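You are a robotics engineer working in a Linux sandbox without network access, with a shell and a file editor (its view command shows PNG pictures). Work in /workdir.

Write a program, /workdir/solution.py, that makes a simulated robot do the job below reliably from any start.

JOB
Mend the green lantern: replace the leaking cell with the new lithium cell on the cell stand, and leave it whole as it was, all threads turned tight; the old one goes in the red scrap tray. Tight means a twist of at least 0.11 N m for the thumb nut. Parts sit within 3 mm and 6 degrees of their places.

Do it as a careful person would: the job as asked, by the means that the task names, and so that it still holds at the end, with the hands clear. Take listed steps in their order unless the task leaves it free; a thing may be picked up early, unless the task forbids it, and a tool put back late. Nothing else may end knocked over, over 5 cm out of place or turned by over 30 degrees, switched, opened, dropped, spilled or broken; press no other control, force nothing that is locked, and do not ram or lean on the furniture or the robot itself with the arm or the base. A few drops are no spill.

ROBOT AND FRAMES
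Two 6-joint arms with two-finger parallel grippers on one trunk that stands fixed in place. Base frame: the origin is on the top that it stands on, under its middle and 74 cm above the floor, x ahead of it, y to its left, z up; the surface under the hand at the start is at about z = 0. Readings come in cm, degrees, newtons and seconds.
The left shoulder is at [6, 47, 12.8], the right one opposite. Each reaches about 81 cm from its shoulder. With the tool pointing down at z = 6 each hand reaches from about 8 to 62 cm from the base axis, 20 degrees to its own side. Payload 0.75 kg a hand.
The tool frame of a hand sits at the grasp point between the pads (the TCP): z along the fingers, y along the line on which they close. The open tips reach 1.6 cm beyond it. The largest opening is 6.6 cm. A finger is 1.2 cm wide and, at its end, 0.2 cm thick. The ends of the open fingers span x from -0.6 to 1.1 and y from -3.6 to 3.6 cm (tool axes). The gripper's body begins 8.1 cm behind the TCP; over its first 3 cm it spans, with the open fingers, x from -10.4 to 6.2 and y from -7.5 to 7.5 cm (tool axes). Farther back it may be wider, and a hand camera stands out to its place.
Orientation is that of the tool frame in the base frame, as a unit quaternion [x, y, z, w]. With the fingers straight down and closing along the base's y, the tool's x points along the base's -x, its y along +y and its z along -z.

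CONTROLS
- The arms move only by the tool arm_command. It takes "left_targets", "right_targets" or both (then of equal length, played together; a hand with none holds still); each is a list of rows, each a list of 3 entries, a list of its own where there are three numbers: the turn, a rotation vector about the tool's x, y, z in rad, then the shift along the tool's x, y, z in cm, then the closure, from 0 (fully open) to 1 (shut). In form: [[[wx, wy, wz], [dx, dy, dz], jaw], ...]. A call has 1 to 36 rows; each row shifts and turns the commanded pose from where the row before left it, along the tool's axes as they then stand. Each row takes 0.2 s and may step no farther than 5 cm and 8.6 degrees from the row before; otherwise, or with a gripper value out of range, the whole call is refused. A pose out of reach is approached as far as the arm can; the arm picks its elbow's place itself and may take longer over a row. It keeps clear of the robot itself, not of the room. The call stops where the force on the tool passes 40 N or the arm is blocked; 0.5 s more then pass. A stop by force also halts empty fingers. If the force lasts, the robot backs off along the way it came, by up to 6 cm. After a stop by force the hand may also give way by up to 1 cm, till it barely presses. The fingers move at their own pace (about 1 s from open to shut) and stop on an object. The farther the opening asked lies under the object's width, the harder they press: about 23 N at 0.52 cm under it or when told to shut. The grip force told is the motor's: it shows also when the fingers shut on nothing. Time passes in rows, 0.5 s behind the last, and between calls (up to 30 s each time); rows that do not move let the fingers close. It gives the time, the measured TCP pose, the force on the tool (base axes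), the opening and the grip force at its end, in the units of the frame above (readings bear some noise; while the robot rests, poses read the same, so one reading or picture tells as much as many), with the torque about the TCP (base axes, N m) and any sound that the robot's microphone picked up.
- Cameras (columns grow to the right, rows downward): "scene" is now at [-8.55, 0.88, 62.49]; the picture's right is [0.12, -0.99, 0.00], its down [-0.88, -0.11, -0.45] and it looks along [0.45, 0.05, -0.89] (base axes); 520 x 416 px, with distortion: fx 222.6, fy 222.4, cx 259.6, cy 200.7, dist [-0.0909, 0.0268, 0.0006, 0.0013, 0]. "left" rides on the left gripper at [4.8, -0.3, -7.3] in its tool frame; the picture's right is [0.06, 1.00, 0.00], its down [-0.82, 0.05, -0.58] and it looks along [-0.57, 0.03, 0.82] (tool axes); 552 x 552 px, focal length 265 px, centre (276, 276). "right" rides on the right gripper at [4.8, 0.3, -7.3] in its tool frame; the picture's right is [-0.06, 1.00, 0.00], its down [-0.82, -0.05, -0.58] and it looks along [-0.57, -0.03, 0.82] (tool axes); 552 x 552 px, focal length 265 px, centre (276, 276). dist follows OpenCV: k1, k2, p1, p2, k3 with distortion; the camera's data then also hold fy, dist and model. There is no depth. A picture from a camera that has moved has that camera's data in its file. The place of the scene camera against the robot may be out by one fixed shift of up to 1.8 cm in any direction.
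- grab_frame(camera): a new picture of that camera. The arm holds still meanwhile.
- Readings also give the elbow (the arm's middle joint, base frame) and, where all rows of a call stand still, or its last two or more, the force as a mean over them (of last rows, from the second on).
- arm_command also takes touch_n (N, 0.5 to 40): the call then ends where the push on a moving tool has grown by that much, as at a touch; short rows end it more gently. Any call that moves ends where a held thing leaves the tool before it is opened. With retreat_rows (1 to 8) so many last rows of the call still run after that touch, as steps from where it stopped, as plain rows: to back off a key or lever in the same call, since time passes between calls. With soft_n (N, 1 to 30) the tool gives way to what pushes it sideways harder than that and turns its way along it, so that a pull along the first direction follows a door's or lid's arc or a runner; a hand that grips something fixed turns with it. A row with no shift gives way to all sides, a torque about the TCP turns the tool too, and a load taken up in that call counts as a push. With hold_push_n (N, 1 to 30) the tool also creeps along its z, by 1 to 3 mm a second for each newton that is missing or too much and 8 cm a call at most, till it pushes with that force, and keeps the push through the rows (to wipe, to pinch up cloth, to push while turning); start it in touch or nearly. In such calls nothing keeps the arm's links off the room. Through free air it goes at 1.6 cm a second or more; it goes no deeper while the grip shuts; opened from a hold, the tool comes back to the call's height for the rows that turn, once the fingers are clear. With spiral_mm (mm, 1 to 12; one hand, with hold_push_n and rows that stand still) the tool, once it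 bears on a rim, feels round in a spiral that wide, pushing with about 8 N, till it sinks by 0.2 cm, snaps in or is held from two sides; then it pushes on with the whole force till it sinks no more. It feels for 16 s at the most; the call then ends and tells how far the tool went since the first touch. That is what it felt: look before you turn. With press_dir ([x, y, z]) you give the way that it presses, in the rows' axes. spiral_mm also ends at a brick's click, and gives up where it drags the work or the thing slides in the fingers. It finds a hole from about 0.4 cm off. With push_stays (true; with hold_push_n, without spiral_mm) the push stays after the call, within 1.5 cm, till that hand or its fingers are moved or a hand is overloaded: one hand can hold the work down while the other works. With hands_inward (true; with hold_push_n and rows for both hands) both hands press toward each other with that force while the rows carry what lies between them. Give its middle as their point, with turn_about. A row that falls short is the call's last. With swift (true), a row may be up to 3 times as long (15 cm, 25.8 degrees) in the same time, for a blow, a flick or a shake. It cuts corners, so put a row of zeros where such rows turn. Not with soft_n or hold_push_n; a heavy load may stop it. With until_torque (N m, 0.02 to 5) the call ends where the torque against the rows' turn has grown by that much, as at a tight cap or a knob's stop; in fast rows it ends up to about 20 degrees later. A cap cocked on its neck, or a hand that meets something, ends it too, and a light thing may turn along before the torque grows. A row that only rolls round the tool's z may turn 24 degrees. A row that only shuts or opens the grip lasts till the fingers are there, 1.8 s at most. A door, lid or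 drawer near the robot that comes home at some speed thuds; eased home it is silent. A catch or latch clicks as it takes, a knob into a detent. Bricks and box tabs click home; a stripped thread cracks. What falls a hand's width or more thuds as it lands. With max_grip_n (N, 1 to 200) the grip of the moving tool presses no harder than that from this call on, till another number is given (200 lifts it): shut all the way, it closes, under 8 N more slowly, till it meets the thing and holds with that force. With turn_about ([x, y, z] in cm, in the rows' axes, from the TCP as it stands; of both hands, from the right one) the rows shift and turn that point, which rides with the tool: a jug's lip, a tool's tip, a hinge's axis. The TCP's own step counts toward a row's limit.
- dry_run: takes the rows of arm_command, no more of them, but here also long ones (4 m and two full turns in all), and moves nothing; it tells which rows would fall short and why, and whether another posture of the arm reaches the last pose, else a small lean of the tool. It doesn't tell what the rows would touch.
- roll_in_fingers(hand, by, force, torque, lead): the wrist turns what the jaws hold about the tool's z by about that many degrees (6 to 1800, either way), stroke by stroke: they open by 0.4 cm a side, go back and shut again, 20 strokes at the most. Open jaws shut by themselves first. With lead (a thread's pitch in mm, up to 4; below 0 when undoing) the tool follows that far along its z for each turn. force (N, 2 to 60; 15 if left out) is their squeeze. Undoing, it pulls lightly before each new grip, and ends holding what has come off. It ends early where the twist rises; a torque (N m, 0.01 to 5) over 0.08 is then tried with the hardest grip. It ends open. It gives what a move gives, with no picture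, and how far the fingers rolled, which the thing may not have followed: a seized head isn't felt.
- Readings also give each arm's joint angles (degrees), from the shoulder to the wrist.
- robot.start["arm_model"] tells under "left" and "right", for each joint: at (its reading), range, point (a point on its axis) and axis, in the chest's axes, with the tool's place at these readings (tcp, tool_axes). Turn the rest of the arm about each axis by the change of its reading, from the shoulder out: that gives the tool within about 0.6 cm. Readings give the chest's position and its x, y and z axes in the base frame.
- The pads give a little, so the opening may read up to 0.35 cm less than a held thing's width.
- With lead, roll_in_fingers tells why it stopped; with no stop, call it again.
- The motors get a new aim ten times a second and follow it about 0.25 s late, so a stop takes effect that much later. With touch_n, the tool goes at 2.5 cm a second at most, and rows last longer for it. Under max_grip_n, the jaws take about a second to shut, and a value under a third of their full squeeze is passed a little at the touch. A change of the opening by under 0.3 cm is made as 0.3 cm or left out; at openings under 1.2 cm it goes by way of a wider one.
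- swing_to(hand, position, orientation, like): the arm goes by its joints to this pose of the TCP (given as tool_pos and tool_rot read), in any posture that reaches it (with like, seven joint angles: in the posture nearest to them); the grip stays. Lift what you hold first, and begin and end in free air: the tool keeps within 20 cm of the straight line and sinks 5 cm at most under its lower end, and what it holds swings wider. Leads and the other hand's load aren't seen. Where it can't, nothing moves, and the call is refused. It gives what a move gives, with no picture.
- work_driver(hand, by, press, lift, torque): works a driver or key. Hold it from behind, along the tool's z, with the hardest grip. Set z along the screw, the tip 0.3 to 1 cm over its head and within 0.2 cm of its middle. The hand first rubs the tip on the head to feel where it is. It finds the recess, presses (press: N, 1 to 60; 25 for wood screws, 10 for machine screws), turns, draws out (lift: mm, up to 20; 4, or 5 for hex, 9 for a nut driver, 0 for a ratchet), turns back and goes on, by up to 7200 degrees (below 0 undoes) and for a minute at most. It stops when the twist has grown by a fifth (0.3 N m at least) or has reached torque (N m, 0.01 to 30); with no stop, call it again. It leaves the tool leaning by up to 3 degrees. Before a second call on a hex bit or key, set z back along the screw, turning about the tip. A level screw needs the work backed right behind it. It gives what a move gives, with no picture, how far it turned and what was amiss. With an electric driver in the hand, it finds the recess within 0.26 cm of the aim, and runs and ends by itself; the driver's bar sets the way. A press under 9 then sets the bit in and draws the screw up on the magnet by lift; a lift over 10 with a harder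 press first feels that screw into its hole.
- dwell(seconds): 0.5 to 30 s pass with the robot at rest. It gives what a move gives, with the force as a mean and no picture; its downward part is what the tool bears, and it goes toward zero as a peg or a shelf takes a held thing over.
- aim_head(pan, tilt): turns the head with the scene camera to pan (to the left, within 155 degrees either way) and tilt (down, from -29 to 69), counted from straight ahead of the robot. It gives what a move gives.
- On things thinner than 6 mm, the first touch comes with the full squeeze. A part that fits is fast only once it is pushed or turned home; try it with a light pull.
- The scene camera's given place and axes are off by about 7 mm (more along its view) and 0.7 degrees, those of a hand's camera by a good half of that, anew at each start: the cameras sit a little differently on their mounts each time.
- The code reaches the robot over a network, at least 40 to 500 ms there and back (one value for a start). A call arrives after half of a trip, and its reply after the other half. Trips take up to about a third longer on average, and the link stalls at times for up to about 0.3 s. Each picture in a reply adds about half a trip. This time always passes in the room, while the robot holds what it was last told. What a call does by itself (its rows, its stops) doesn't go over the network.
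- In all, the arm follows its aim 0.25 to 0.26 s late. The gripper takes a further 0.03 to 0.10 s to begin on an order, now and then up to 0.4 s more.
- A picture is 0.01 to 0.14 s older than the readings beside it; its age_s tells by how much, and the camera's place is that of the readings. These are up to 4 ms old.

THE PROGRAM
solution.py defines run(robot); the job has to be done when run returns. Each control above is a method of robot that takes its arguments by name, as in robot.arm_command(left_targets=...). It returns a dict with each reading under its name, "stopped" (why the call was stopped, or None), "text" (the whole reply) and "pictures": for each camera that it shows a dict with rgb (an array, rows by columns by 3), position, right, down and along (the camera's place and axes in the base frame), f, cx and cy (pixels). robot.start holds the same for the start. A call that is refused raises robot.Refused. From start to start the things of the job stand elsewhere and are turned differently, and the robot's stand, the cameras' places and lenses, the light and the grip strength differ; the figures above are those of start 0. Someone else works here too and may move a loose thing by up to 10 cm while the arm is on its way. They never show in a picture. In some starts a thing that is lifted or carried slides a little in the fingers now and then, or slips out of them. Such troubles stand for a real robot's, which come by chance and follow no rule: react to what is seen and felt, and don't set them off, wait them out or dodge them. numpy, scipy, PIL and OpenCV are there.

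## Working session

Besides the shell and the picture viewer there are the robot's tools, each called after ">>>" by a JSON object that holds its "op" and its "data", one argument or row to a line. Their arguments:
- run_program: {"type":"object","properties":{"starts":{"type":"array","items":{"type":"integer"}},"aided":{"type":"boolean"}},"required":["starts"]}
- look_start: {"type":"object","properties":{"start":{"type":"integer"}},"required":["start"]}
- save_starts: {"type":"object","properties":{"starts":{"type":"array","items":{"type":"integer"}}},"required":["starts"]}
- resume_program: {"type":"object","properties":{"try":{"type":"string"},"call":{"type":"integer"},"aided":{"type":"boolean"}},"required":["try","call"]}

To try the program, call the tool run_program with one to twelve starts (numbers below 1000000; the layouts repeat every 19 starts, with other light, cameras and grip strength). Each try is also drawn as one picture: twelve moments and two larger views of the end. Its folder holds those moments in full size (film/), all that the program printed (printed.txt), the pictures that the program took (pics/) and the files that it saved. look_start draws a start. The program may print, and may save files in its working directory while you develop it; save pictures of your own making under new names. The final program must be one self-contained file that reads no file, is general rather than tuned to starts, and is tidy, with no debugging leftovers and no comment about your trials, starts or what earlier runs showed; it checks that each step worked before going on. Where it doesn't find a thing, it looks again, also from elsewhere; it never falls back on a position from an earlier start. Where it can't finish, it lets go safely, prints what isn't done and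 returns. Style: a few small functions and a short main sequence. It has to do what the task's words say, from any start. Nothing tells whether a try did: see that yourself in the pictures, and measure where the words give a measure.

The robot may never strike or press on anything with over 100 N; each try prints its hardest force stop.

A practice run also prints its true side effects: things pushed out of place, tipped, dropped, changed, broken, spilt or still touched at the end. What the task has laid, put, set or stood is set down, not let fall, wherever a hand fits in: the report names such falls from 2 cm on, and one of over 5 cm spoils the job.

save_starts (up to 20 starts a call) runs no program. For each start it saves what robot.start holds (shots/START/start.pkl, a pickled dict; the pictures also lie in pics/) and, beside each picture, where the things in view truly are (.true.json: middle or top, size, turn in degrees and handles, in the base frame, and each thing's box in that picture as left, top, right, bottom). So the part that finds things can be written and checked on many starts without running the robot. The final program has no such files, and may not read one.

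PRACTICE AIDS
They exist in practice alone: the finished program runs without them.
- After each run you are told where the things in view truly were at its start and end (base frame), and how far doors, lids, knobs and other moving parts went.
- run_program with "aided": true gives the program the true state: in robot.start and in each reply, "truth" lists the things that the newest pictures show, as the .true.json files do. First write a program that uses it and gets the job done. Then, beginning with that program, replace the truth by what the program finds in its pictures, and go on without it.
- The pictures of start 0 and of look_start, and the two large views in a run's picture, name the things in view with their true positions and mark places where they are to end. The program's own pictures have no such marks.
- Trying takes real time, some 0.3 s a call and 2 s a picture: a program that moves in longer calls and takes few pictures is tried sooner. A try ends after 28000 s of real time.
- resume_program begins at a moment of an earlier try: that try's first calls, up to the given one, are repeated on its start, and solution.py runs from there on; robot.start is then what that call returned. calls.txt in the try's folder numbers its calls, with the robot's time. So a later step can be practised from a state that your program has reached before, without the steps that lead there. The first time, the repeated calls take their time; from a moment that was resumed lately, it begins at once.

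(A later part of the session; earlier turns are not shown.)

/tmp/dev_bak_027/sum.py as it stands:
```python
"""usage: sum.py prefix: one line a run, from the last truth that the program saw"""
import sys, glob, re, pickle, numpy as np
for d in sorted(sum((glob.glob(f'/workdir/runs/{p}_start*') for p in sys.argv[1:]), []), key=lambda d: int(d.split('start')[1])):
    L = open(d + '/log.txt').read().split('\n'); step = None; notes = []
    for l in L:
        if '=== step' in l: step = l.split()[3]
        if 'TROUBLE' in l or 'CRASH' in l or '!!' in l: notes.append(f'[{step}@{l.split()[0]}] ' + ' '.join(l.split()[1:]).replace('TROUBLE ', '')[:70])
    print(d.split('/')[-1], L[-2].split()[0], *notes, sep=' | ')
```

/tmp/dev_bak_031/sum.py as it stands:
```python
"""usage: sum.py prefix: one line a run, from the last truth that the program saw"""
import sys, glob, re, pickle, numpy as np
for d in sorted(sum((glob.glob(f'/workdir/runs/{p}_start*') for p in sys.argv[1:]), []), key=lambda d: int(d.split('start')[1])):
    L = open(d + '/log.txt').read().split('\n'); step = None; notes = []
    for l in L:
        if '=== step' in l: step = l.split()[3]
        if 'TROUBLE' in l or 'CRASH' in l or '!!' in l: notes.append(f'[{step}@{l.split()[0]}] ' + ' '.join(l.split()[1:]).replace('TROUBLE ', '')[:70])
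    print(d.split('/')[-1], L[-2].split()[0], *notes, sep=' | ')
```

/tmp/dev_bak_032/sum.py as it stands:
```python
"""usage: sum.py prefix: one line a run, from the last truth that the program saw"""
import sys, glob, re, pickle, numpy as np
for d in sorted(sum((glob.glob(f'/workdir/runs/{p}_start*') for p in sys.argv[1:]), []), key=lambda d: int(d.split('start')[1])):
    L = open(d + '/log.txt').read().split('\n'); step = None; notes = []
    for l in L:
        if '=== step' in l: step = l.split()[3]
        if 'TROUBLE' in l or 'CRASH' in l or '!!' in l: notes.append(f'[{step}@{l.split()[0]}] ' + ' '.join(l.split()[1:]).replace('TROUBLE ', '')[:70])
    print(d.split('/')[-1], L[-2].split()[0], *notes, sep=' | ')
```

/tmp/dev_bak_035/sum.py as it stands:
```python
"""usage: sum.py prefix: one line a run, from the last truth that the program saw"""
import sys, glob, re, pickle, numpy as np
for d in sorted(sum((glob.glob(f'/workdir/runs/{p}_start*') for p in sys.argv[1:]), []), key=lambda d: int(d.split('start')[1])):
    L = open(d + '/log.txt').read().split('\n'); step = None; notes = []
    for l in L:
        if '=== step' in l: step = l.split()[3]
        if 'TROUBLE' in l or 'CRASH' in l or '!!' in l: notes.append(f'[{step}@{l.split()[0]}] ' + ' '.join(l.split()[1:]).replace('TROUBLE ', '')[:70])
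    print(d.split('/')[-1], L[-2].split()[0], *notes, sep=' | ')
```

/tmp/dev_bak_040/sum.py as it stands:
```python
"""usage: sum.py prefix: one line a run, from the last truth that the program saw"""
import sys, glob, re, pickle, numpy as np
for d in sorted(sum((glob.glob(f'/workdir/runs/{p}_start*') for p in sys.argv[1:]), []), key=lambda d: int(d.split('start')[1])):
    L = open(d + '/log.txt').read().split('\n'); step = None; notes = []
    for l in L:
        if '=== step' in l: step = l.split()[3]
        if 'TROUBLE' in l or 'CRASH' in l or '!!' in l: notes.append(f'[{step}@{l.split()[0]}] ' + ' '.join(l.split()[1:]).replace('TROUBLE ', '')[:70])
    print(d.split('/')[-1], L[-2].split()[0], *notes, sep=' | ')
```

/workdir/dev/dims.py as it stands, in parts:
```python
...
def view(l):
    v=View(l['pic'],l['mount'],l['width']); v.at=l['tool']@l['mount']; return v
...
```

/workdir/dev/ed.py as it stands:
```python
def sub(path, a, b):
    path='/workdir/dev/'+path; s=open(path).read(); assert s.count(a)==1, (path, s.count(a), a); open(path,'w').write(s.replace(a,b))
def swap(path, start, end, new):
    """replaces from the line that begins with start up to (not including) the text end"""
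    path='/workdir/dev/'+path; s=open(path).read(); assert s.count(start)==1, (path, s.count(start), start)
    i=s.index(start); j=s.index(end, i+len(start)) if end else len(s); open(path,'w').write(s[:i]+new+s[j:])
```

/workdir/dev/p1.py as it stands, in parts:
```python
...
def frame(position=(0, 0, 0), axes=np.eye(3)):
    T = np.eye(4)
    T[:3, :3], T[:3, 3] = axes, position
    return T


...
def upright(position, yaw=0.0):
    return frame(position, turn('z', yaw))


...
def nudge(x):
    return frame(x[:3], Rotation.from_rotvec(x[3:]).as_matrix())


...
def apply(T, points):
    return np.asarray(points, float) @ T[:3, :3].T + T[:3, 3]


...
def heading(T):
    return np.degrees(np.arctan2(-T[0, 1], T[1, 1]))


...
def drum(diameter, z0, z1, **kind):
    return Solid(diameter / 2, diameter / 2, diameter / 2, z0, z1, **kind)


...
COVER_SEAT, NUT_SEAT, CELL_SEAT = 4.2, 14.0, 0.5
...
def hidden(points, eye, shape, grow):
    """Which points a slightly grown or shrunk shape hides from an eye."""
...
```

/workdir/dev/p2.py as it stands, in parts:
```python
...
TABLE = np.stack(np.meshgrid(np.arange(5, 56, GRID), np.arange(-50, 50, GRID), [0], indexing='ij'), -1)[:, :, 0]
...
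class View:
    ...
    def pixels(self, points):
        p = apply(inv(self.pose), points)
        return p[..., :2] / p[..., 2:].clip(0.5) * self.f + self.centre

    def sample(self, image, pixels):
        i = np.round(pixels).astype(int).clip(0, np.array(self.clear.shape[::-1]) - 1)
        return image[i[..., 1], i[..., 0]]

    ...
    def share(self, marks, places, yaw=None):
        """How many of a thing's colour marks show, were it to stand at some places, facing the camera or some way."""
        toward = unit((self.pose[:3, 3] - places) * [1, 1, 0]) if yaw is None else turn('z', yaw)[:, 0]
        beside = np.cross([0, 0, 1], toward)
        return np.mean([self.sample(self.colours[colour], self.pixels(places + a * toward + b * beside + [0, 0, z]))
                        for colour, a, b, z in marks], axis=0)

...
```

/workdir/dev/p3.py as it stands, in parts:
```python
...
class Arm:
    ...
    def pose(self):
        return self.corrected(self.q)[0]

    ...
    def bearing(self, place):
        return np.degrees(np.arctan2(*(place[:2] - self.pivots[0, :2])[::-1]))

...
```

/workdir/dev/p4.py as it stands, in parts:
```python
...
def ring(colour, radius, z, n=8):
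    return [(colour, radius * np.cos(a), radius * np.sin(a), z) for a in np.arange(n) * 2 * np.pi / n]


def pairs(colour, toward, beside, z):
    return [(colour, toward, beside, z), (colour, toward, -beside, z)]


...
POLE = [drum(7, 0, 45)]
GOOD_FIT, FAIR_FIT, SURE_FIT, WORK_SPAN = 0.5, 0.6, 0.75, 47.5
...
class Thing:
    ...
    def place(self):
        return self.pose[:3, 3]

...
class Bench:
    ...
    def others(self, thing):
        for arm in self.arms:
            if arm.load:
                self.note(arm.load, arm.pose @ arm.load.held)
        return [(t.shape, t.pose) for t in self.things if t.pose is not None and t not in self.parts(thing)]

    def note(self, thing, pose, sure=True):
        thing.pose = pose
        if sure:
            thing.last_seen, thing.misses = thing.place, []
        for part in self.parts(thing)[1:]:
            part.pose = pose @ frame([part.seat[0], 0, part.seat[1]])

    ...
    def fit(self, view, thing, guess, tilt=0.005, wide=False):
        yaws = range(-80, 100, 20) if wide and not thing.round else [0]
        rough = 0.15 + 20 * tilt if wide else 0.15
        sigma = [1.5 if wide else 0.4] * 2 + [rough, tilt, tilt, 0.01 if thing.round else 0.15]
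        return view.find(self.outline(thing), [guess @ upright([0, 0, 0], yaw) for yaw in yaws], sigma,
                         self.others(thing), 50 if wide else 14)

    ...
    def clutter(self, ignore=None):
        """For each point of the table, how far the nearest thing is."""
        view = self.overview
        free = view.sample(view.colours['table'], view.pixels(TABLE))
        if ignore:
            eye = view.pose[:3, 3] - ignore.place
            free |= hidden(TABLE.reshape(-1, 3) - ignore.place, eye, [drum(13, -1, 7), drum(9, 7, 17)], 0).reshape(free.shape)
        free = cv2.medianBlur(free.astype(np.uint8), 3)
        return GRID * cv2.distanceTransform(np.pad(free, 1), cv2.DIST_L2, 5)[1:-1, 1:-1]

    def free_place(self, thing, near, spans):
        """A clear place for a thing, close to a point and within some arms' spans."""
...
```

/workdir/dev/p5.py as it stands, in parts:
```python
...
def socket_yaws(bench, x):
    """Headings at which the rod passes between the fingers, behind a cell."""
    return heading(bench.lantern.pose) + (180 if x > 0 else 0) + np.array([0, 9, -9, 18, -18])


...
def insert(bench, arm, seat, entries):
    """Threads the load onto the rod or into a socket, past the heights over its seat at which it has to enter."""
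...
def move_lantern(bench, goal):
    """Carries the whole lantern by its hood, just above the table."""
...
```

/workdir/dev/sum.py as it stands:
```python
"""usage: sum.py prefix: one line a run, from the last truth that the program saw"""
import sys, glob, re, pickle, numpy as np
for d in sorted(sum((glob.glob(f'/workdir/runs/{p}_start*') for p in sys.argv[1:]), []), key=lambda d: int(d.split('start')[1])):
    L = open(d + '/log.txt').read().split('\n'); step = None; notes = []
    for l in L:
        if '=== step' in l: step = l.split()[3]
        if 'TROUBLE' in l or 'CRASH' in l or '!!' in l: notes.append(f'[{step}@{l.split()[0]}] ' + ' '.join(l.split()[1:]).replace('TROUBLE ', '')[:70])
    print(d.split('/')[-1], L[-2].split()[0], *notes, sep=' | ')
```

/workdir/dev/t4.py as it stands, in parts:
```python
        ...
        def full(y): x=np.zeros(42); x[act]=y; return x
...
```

>>> {"op": "run_program", "data": {
  "starts": [133,138,143,148],
  "aided": true
}}

```text
start 133: the program ran to its end; ended at 1716 s after 866 calls; force stops 0; side effects: none; picture: runs/042_start133/film.png
truly, at the start (base frame, cm): lantern base middle [29.8, 1.1, 7.6], turned -91.0 degrees; lithium cell middle [32.4, 14.2, 3.3], turned -135.0 degrees; cell cover middle [29.8, 1.1, 5.9], turned -91.0 degrees; reflector disc middle [29.8, 1.1, 8.1], turned -91.0 degrees; lantern globe middle [29.8, 1.1, 10.1], turned -91.0 degrees; lantern hood middle [29.8, 1.1, 13.0], turned -91.0 degrees; thumb nut middle [29.8, 1.1, 14.8], turned -91.0 degrees; red scrap tray top [32.5, -25.0, 0.4], turned -90.0 degrees; scrap tray middle [32.5, -25.0, 1.4], turned -90.0 degrees; cell stand middle [32.0, 25.0, 1.0], turned -90.0 degrees; travel adapter middle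 [45.0, 12.0, 2.3], turned -82.0 degrees; leaflet middle [63.1, -7.1, 13.3], turned -91.0 degrees
truly, at the end (base frame, cm): lantern base middle [29.8, 1.0, 7.6], turned -91.0 degrees; cell cover middle [29.8, 1.1, 5.9], turned -91.0 degrees; reflector disc middle [29.9, 1.0, 8.1], turned -89.0 degrees; lantern globe middle [29.9, 1.1, 10.1], turned -91.0 degrees; lantern hood middle [29.9, 1.0, 13.0], turned -90.0 degrees; thumb nut middle [29.8, 1.0, 14.8], turned -166.0 degrees; leaking cell middle [31.9, -27.4, 3.7], turned 63.0 degrees; red scrap tray top [32.5, -25.0, 0.4], turned -90.0 degrees; light bulb middle [25.0, -48.0, 2.9], turned -8.0 degrees; cell stand middle [32.0, 24.9, 1.0], turned -90.0 degrees; scrap tray middle [32.5, -25.0, 1.4], turned -90.0 degrees; travel adapter middle [45.0, 12.0, 2.3], turned -82.0 degrees
stand 0.93 2.5 2.0 [33.1  25.85 -0.01] [32.0, 25.0, 1.0]
depth 0.52
cell now [[32.0, 27.4, 3.8]]
Trying to bring the lantern within easy reach: the lantern has slipped from the fingers.
The lantern is mended.

start 138: the program ran to its end; ended at 176 s after 87 calls; force stops 0; side effects: ln hood is still touched; ln nut is still touched; picture: runs/042_start138/film.png
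truly, at the start (base frame, cm): lantern base middle [26.3, -6.7, 7.6], turned -95.0 degrees; lithium cell middle [34.4, -13.9, 3.3], turned 84.0 degrees; cell cover middle [26.3, -6.7, 5.9], turned -95.0 degrees; reflector disc middle [26.3, -6.7, 8.1], turned -95.0 degrees; diode tower middle [26.3, -6.7, 10.3], turned -95.0 degrees; lantern globe middle [26.3, -6.7, 10.1], turned -95.0 degrees; lantern hood middle [26.3, -6.7, 13.0], turned -95.0 degrees; thumb nut middle [26.3, -6.7, 14.8], turned -95.0 degrees; red scrap tray top [32.5, -30.0, 0.4], turned -90.0 degrees; scrap tray middle [32.5, -30.0, 1.4], turned -90.0 degrees; light bulb middle [25.0, -53.0, 2.9], turned -8.0 degrees; cell stand middle [32.0, 20.0, 1.0], turned -90.0 degrees
truly, at the end (base frame, cm): lantern base middle [26.0, -6.7, 7.7], turned -95.0 degrees; lithium cell middle [34.4, -13.9, 3.3], turned 84.0 degrees; cell cover middle [26.0, -6.7, 6.0], turned -95.0 degrees; reflector disc middle [26.0, -6.6, 8.2], turned -95.0 degrees; lantern globe middle [25.9, -6.7, 10.2], turned -95.0 degrees; lantern hood middle [25.8, -6.7, 13.1], turned -95.0 degrees; thumb nut middle [25.7, -6.6, 14.9], turned -95.0 degrees; red scrap tray top [32.5, -30.0, 0.4], turned -90.0 degrees; scrap tray middle [32.5, -30.0, 1.4], turned -90.0 degrees; light bulb middle [25.0, -53.0, 2.9], turned -8.0 degrees; travel adapter middle [45.0, 7.0, 2.3], turned -82.0 degrees; leaflet middle [60.9, -3.7, 13.3], turned -95.0 degrees; cell stand middle [32.0, 20.0, 1.0], turned -90.0 degrees
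stand 0.96 2.5 2.0 [33.33 20.13 -0.15] [32.0, 20.0, 1.0]
 1007, in pick
    arm.settle(arm.within_reach(headroom @ tool), 0.15)
    ~~~~~~~~~~^^^^^^^^^^^^^^^^^^^^^^^^^^^^^^^^^^^^^^^^^
  File "solution.py", line 516, in settle
    raise Trouble(f'something is in the way of the {self.side} hand')
<run_path>.Trouble: something is in the way of the left hand

start 143: the program ran to its end; ended at 1430 s after 727 calls; force stops 0; side effects: none; picture: runs/042_start143/film.png
truly, at the start (base frame, cm): lantern base middle [35.9, 13.0, 7.6], turned -105.0 degrees; lithium cell middle [31.6, 21.4, 3.3], turned -51.0 degrees; cell cover middle [35.9, 13.0, 5.9], turned -105.0 degrees; reflector disc middle [35.9, 13.0, 8.1], turned -105.0 degrees; diode tower middle [35.9, 13.0, 10.3], turned -105.0 degrees; lantern globe middle [35.9, 13.0, 10.1], turned -105.0 degrees; lantern hood middle [35.9, 13.0, 13.0], turned -105.0 degrees; thumb nut middle [35.9, 13.0, 14.8], turned -105.0 degrees; red scrap tray top [36.3, -0.5, 0.4], turned 5.0 degrees; cell stand middle [32.0, 30.0, 1.0], turned -90.0 degrees; light bulb middle [25.0, -43.0, 2.9], turned -8.0 degrees; travel adapter middle [45.0, 17.0, 2.3], turned -82.0 degrees
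truly, at the end (base frame, cm): lantern base middle [36.0, 13.0, 7.6], turned -105.0 degrees; cell cover middle [36.0, 13.0, 5.9], turned -105.0 degrees; reflector disc middle [35.9, 13.0, 8.1], turned -106.0 degrees; lantern globe middle [36.0, 13.0, 10.1], turned -105.0 degrees; lantern hood middle [35.9, 13.0, 13.0], turned -106.0 degrees; thumb nut middle [36.0, 13.0, 14.8], turned 170.0 degrees; leaking cell middle [33.3, 0.1, 3.7], turned 145.0 degrees; red scrap tray top [36.3, -0.5, 0.4], turned 5.0 degrees; light bulb middle [25.0, -43.0, 2.9], turned -8.0 degrees; cell stand middle [32.0, 30.0, 1.0], turned -90.0 degrees; travel adapter middle [45.0, 17.0, 2.3], turned -82.0 degrees
stand 0.94 2.5 2.0 [32.21 29.65  0.01] [32.0, 30.0, 1.0]
depth 0.53
cell now [[32.1, 32.4, 3.8]]
Trying to put the thumb nut on the rod: the thumb nut has moved.
The lantern is mended.

start 148: the program ran to its end; ended at 1727 s after 842 calls; force stops 0; side effects: none; picture: runs/042_start148/film.png
truly, at the start (base frame, cm): lantern base middle [30.8, 0.1, 7.6], turned -109.0 degrees; lithium cell middle [19.9, 1.0, 3.3], turned -175.0 degrees; cell cover middle [30.8, 0.1, 5.9], turned -109.0 degrees; reflector disc middle [30.8, 0.1, 8.1], turned -109.0 degrees; diode tower middle [30.8, 0.1, 10.3], turned -109.0 degrees; lantern globe middle [30.8, 0.1, 10.1], turned -109.0 degrees; lantern hood middle [30.8, 0.1, 13.0], turned -109.0 degrees; thumb nut middle [30.8, 0.1, 14.8], turned -109.0 degrees; red scrap tray top [27.5, -35.0, 0.4], turned -90.0 degrees; cell stand middle [27.0, 15.0, 1.0], turned -90.0 degrees; travel adapter middle [40.0, 2.0, 2.3], turned -82.0 degrees; scrap tray middle [27.5, -35.0, 1.4], turned -90.0 degrees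; leaflet middle [54.8, -13.1, 13.3], turned -90.0 degrees
truly, at the end (base frame, cm): lantern base middle [31.3, 0.2, 7.6], turned -109.0 degrees; cell cover middle [31.4, 0.3, 5.9], turned -109.0 degrees; reflector disc middle [31.4, 0.3, 8.1], turned -111.0 degrees; lantern globe middle [31.4, 0.4, 10.1], turned -114.0 degrees; lantern hood middle [31.4, 0.3, 13.0], turned -114.0 degrees; thumb nut middle [31.3, 0.2, 14.8], turned 165.0 degrees; leaking cell middle [26.6, -38.0, 3.7], turned 85.0 degrees; red scrap tray top [27.5, -35.0, 0.4], turned -90.0 degrees; scrap tray middle [27.5, -35.0, 1.4], turned -90.0 degrees; light bulb middle [20.0, -58.0, 2.9], turned -8.0 degrees; cell stand middle [27.0, 15.0, 1.0], turned -90.0 degrees; leaflet middle [54.8, -13.1, 13.3], turned -90.0 degrees
stand 0.97 2.5 2.0 [26.84 14.74 -0.03] [27.0, 15.0, 1.0]
depth 0.37
cell now [[27.1, 17.5, 3.8]]
The lantern is mended.
```

```bash
cd /workdir && tail -45 runs/042_start138/log.txt | cut -c1-220; python3 dev/sum.py 042
```

```text
  74     fit #20 n3  q 0.88 [33.33 20.13 -0.16] d [ 1.33  0.13 -0.16] yaw -90.49 lean 0.01
  74     fit #20 n3  q 0.82 [33.32 20.13 -0.14] d [ 1.32  0.13 -0.14] yaw -90.48 lean 0.01
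  74     fit #20 n3  q 0.83 [33.33 20.13 -0.15] d [ 1.33  0.13 -0.15] yaw -90.49 lean 0.02
  74     fit #20 n3  q 0.8 [33.33 20.13 -0.15] d [ 1.33  0.13 -0.15] yaw -90.49 lean 0.02
  74     fit #20 n3  q 0.8 [33.33 20.13 -0.15] d [ 1.33  0.13 -0.15] yaw -90.48 lean 0.02
  74     fit #20 n3  q 0.8 [33.33 20.13 -0.15] d [ 1.33  0.13 -0.15] yaw -90.48 lean 0.01
  74     fit #20 n3  q 0.8 [33.33 20.13 -0.15] d [ 1.33  0.13 -0.15] yaw -90.48 lean 0.02
  74     fit #20 n3  q 0.78 [33.33 20.13 -0.14] d [ 1.33  0.13 -0.14] yaw -90.48 lean 0.02
  74     fit #20 n3  q 0.8 [33.33 20.13 -0.15] d [ 1.33  0.13 -0.15] yaw -90.49 lean 0.02
  74     fit #20 n3  q 0.8 [33.33 20.13 -0.15] d [ 1.33  0.13 -0.15] yaw -90.48 lean 0.02
  74     fit #20 n3  q 0.78 [33.33 20.13 -0.14] d [ 1.33  0.13 -0.14] yaw -90.48 lean 0.02
  74     fit #20 n3  q 0.79 [33.33 20.13 -0.15] d [ 1.33  0.13 -0.15] yaw -90.49 lean 0.02
  74     fit #20 n3  q 0.79 [33.33 20.13 -0.14] d [ 1.33  0.13 -0.14] yaw -90.48 lean 0.02
  74     fit #20 n3  q 0.78 [33.33 20.13 -0.14] d [ 1.33  0.13 -0.14] yaw -90.48 lean 0.02
  75   l grip 6.6 -> 6.59 0.1 [31.95 19.98 14.04]
  76   l move [31.95 19.98 19.5 ] err [-0.07  0.13 -0.05] [ 0.   0.1 -0. ] F [-0.9, 0.0, -1.6] w 6.59
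  77   l move [ 32.96 -10.31  19.5 ] err [-0.04 -0.11 -0.06] [-0.1  0.1  0.1] F [2.2, -4.9, 1.4] w 6.59
  79     fit #21 n2  q 0.69 [ 35.78 -14.03  -0.02] d [ 1.11 -0.1  -0.02] yaw 0.0 lean 0.08
  79     fit #21 n2 wide q 0.77 [ 35.87 -14.16  -0.23] d [ 1.21 -0.23 -0.23] yaw -0.0 lean 0.15
  79   measure new cell True [ 35.86 -14.15   0.  ] -0.0 None proud -0.23 true [34.4, -13.9] z0.0 yaw 84.0 tilt 0
  80   l grip 3.3 -> 3.31 0.1 [ 32.97 -10.42  19.23]
  81   l move [ 35.85 -13.69  19.5 ] err [ 0.05 -0.08 -0.57] [0.3 0.4 0. ] F [4.8, -6.1, 1.3] w 3.31
  82   l move [ 35.85 -13.69   9.26] err [ 0.43 -0.09  0.7 ] [-0.5 -0.8 -0.9] F [2.1, -2.4, 2.9] w 3.31
  84     fit #22 n2  q 0.73 [ 35.51 -14.31  -0.33] d [-0.36 -0.16 -0.33] yaw -0.0 lean 0.24
  84     fit #22 n2 wide q 0.74 [ 35.51 -14.33  -0.35] d [-0.36 -0.18 -0.35] yaw -0.0 lean 0.22
  84   measure new cell True [ 35.49 -14.31   0.  ] -0.0 None proud -0.35 true [34.4, -13.9] z0.0 yaw 84.0 tilt 0
  85   l move [ 35.49 -13.85   9.26] err [0.8  0.12 0.69] [-0.6 -1.  -1.6] F [3.8, -2.6, 7.0] w 3.31
  86   l move [ 35.49 -13.85   9.26] err [0.66 0.14 0.7 ] [-0.6 -0.6 -1.3] F [1.2, 2.0, 5.2] w 3.31
  87   l move [ 35.49 -13.85   9.26] err [0.55 0.1  0.78] [-0.8 -0.5 -0.5] F [5.2, 0.4, 7.6] w 3.31
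  87 TROUBLE something is in the way of the left hand
  87 CRASH Traceback (most recent call last):
  File "solution.py", line 1589, in run
    if _run: _run(Proxy(robot))
             ~~~~^^^^^^^^^^^^^^
  File "solution.py", line 1494, in run
    pick(b, arm, b.new, hole)
    ~~~~^^^^^^^^^^^^^^^^^^^^^
  File "solution.py", line 1007, in pick
    arm.settle(arm.within_reach(headroom @ tool), 0.15)
    ~~~~~~~~~~^^^^^^^^^^^^^^^^^^^^^^^^^^^^^^^^^^^^^^^^^
  File "solution.py", line 516, in settle
    raise Trouble(f'something is in the way of the {self.side} hand')
<run_path>.Trouble: something is in the way of the left hand

  87 END cpu 12.01 pics 23
042_start133 | 866 | [1@144] !! arm_command stopped in row 10 (left hand): the held thing left the  | [1@144] the lantern has slipped from the fingers | [1@148] the lantern has slipped from the fingers
042_start138 | 87 | [None@87] something is in the way of the left hand | [None@87] CRASH Traceback (most recent call last):
042_start143 | 727 | [9@528] the thumb nut has moved
042_start148 | 842
```

View /workdir/runs/042_start138/film.png

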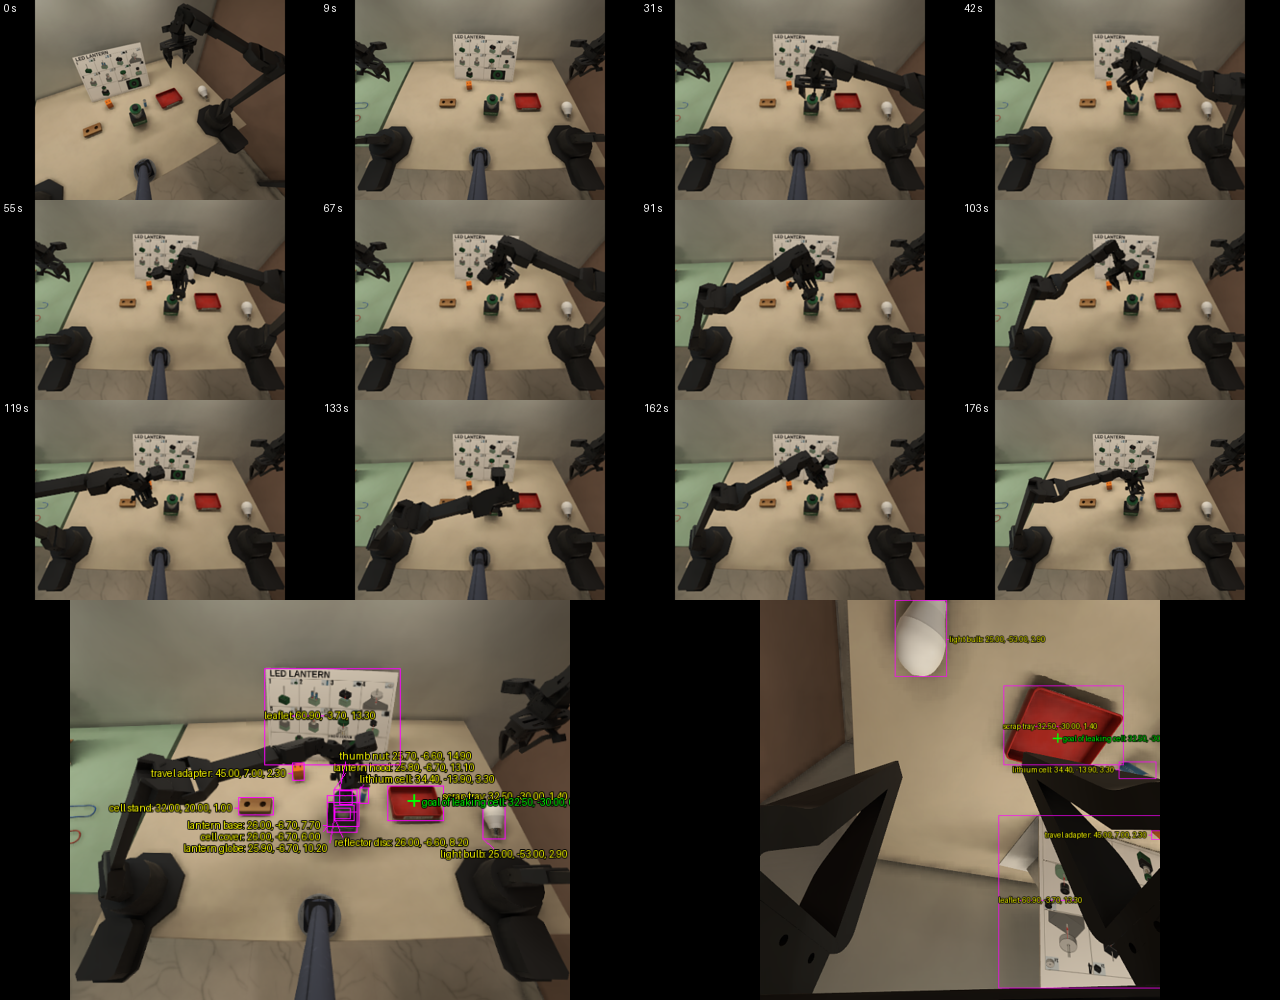

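```bash
cd /workdir && awk 'length>120{print FILENAME": "FNR": "$0}' dev/p?.py
```

```text
dev/p3.py: 224:                 J = [((view.pixels(apply(view.pose @ inv(self.mount @ nudge(x + e)), points)) - pixels) * normals).sum(1)
dev/p4.py: 22: BASE_MARKS = pairs('green', 2.6, 1.2, 0.5) + pairs('green', 2.6, 1.2, 3) + ring('green', 2.7, 4.2) + ring('other', 6.5, 2, 6)
dev/p4.py: 29: NEW_MARKS = sum((pairs('blue', 0.9, 0.3, z) for z in (0.6, 1.7, 2.8, 3.9)), pairs('other', 0, 1.8, 1.5) + pairs('other', 0, 1.8, 4))
dev/p4.py: 189:             share, pose = max(((view.share(thing.marks, p[:3, 3], heading(p)), p) for p in poses), key=lambda pair: pair[0])
dev/p4.py: 269:         self.note(self.lantern, upright([*place[:2], point[2]], heading(self.lantern.pose) + np.mean(yaws)) @ frame(-np.array(point)))
dev/p4.py: 277:             free |= hidden(TABLE.reshape(-1, 3) - ignore.place, eye, [drum(13, -1, 7), drum(9, 7, 17)], 0).reshape(free.shape)
dev/p4.py: 298:         points = np.vstack([apply(pose, np.c_[p, np.full(len(p), z)]) for shape, pose in self.others(thing) + [(POLE, np.eye(4))]
dev/p5.py: 5: PECKS = [(0, 0)] * 2 + [(r * np.cos(a), r * np.sin(a)) for r in (0.16, 0.3) for a in np.radians([0, 180, 60, 240, 120, 300])]
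dev/p5.py: 55:     sunk, swing = max(fits, key=lambda c: fits[c].quality - (0.06 if thing.round else 0.15) * bool(c[0]) - 0.15 * bool(c[1]))
dev/p5.py: 189:         yaws = (socket_yaws(bench, seat[0]) if seat[0] else np.array([arm.bearing(lantern.place)])) - heading(inv(thing.held))
dev/p5.py: 300:         move_lantern(bench, upright(bench.free_place(lantern, lantern.place, [(arm, WORK_SPAN - 2)]), heading(lantern.pose)))
dev/p5.py: 347:                     top = apply(bench.lantern.pose, [(x + a, b, CELL_SEAT + z) for _, a, b, z in ring('', 0.65, 6.47, 16)])
```

```bash
cd /workdir && cp -r dev /tmp/dev_bak_042 && python3 - <<'EOF'
import sys; sys.path.insert(0,'dev')
from ed import sub
sub('p3.py', """                J = [((view.pixels(apply(view.pose @ inv(self.mount @ nudge(x + e)), points)) - pixels) * normals).sum(1)
                     for e in 1e-4 * np.eye(6)]
""", """                varied = [view.pose @ inv(self.mount @ nudge(x + e)) for e in 1e-4 * np.eye(6)]
                J = [((view.pixels(apply(T, points)) - pixels) * normals).sum(1) for T in varied]
""")
sub('p4.py', """BASE_MARKS = pairs('green', 2.6, 1.2, 0.5) + pairs('green', 2.6, 1.2, 3) + ring('green', 2.7, 4.2) + ring('other', 6.5, 2, 6)
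""", """BASE_MARKS = (pairs('green', 2.6, 1.2, 0.5) + pairs('green', 2.6, 1.2, 3) + ring('green', 2.7, 4.2)
              + ring('other', 6.5, 2, 6))
""")
sub('p4.py', """NEW_MARKS = sum((pairs('blue', 0.9, 0.3, z) for z in (0.6, 1.7, 2.8, 3.9)), pairs('other', 0, 1.8, 1.5) + pairs('other', 0, 1.8, 4))
""", """NEW_MARKS = sum((pairs('blue', 0.9, 0.3, z) for z in (0.6, 1.7, 2.8, 3.9)),
                pairs('other', 0, 1.8, 1.5) + pairs('other', 0, 1.8, 4))
""")
sub('p4.py', """            share, pose = max(((view.share(thing.marks, p[:3, 3], heading(p)), p) for p in poses), key=lambda pair: pair[0])
            return fit._replace(pose=pose, quality=fit.quality * (share > 0.7))
""", """            shares = [view.share(thing.marks, pose[:3, 3], heading(pose)) for pose in poses]
            return fit._replace(pose=poses[np.argmax(shares)], quality=fit.quality * (max(shares) > 0.7))
""")
sub('p4.py', """        self.note(self.lantern, upright([*place[:2], point[2]], heading(self.lantern.pose) + np.mean(yaws)) @ frame(-np.array(point)))
""", """        yaw = heading(self.lantern.pose) + np.mean(yaws)
        self.note(self.lantern, upright([*place[:2], point[2]], yaw) @ frame(-np.array(point)))
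""")
sub('p4.py', """            eye = view.pose[:3, 3] - ignore.place
            free |= hidden(TABLE.reshape(-1, 3) - ignore.place, eye, [drum(13, -1, 7), drum(9, 7, 17)], 0).reshape(free.shape)
""", """            points, eye = TABLE.reshape(-1, 3) - ignore.place, view.pose[:3, 3] - ignore.place
            free |= hidden(points, eye, [drum(13, -1, 7), drum(9, 7, 17)], 0).reshape(free.shape)
""")
sub('p4.py', """        points = np.vstack([apply(pose, np.c_[p, np.full(len(p), z)]) for shape, pose in self.others(thing) + [(POLE, np.eye(4))]
""", """        obstacles = self.others(thing) + [(POLE, np.eye(4))]
        points = np.vstack([apply(pose, np.c_[p, np.full(len(p), z)]) for shape, pose in obstacles
""")
sub('p5.py', """PECKS = [(0, 0)] * 2 + [(r * np.cos(a), r * np.sin(a)) for r in (0.16, 0.3) for a in np.radians([0, 180, 60, 240, 120, 300])]
""", """PECKS = [(0, 0)] * 2 + [(r * np.cos(a), r * np.sin(a)) for r in (0.16, 0.3)
                        for a in np.radians([0, 180, 60, 240, 120, 300])]
""")
sub('p5.py', """    sunk, swing = max(fits, key=lambda c: fits[c].quality - (0.06 if thing.round else 0.15) * bool(c[0]) - 0.15 * bool(c[1]))
""", """    slide_doubt = 0.06 if thing.round else 0.15
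    sunk, swing = max(fits, key=lambda c: fits[c].quality - slide_doubt * bool(c[0]) - 0.15 * bool(c[1]))
""")
sub('p5.py', """        yaws = (socket_yaws(bench, seat[0]) if seat[0] else np.array([arm.bearing(lantern.place)])) - heading(inv(thing.held))
""", """        ways = socket_yaws(bench, seat[0]) if seat[0] else np.array([arm.bearing(lantern.place)])
        yaws = ways - heading(inv(thing.held))
""")
sub('p5.py', """        move_lantern(bench, upright(bench.free_place(lantern, lantern.place, [(arm, WORK_SPAN - 2)]), heading(lantern.pose)))
""", """        place = bench.free_place(lantern, lantern.place, [(arm, WORK_SPAN - 2)])
        move_lantern(bench, upright(place, heading(lantern.pose)))
""")
sub('p5.py', """                    top = apply(bench.lantern.pose, [(x + a, b, CELL_SEAT + z) for _, a, b, z in ring('', 0.65, 6.47, 16)])
                    r, _, b = view.sample(view.tone, view.pixels(top)).T
""", """                    top = [(x + a, b, CELL_SEAT + z) for _, a, b, z in ring('brown', 0.65, 6.47, 16)]
                    r, _, b = view.sample(view.tone, view.pixels(apply(bench.lantern.pose, top))).T
""")
EOF
awk 'length>120{print FILENAME": "FNR": "$0}' dev/p?.py
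cat dev/p1.py dev/p2.py dev/p3.py dev/p4.py dev/p5.py > solution.py && python3 -m py_compile solution.py && wc solution.py && grep -nE "truth|open\(|pickle|import os|DEV|say\(|start [0-9]" solution.py; python3 -m pyflakes solution.py 2>&1 | head; cp solution.py /tmp/final_v1.py; md5sum solution.py
```

```text
 1478  8529 69960 solution.py
python3.13: No module named pyflakes
4392854eab1e85f07a39864e6cbe2cc9  solution.py
```

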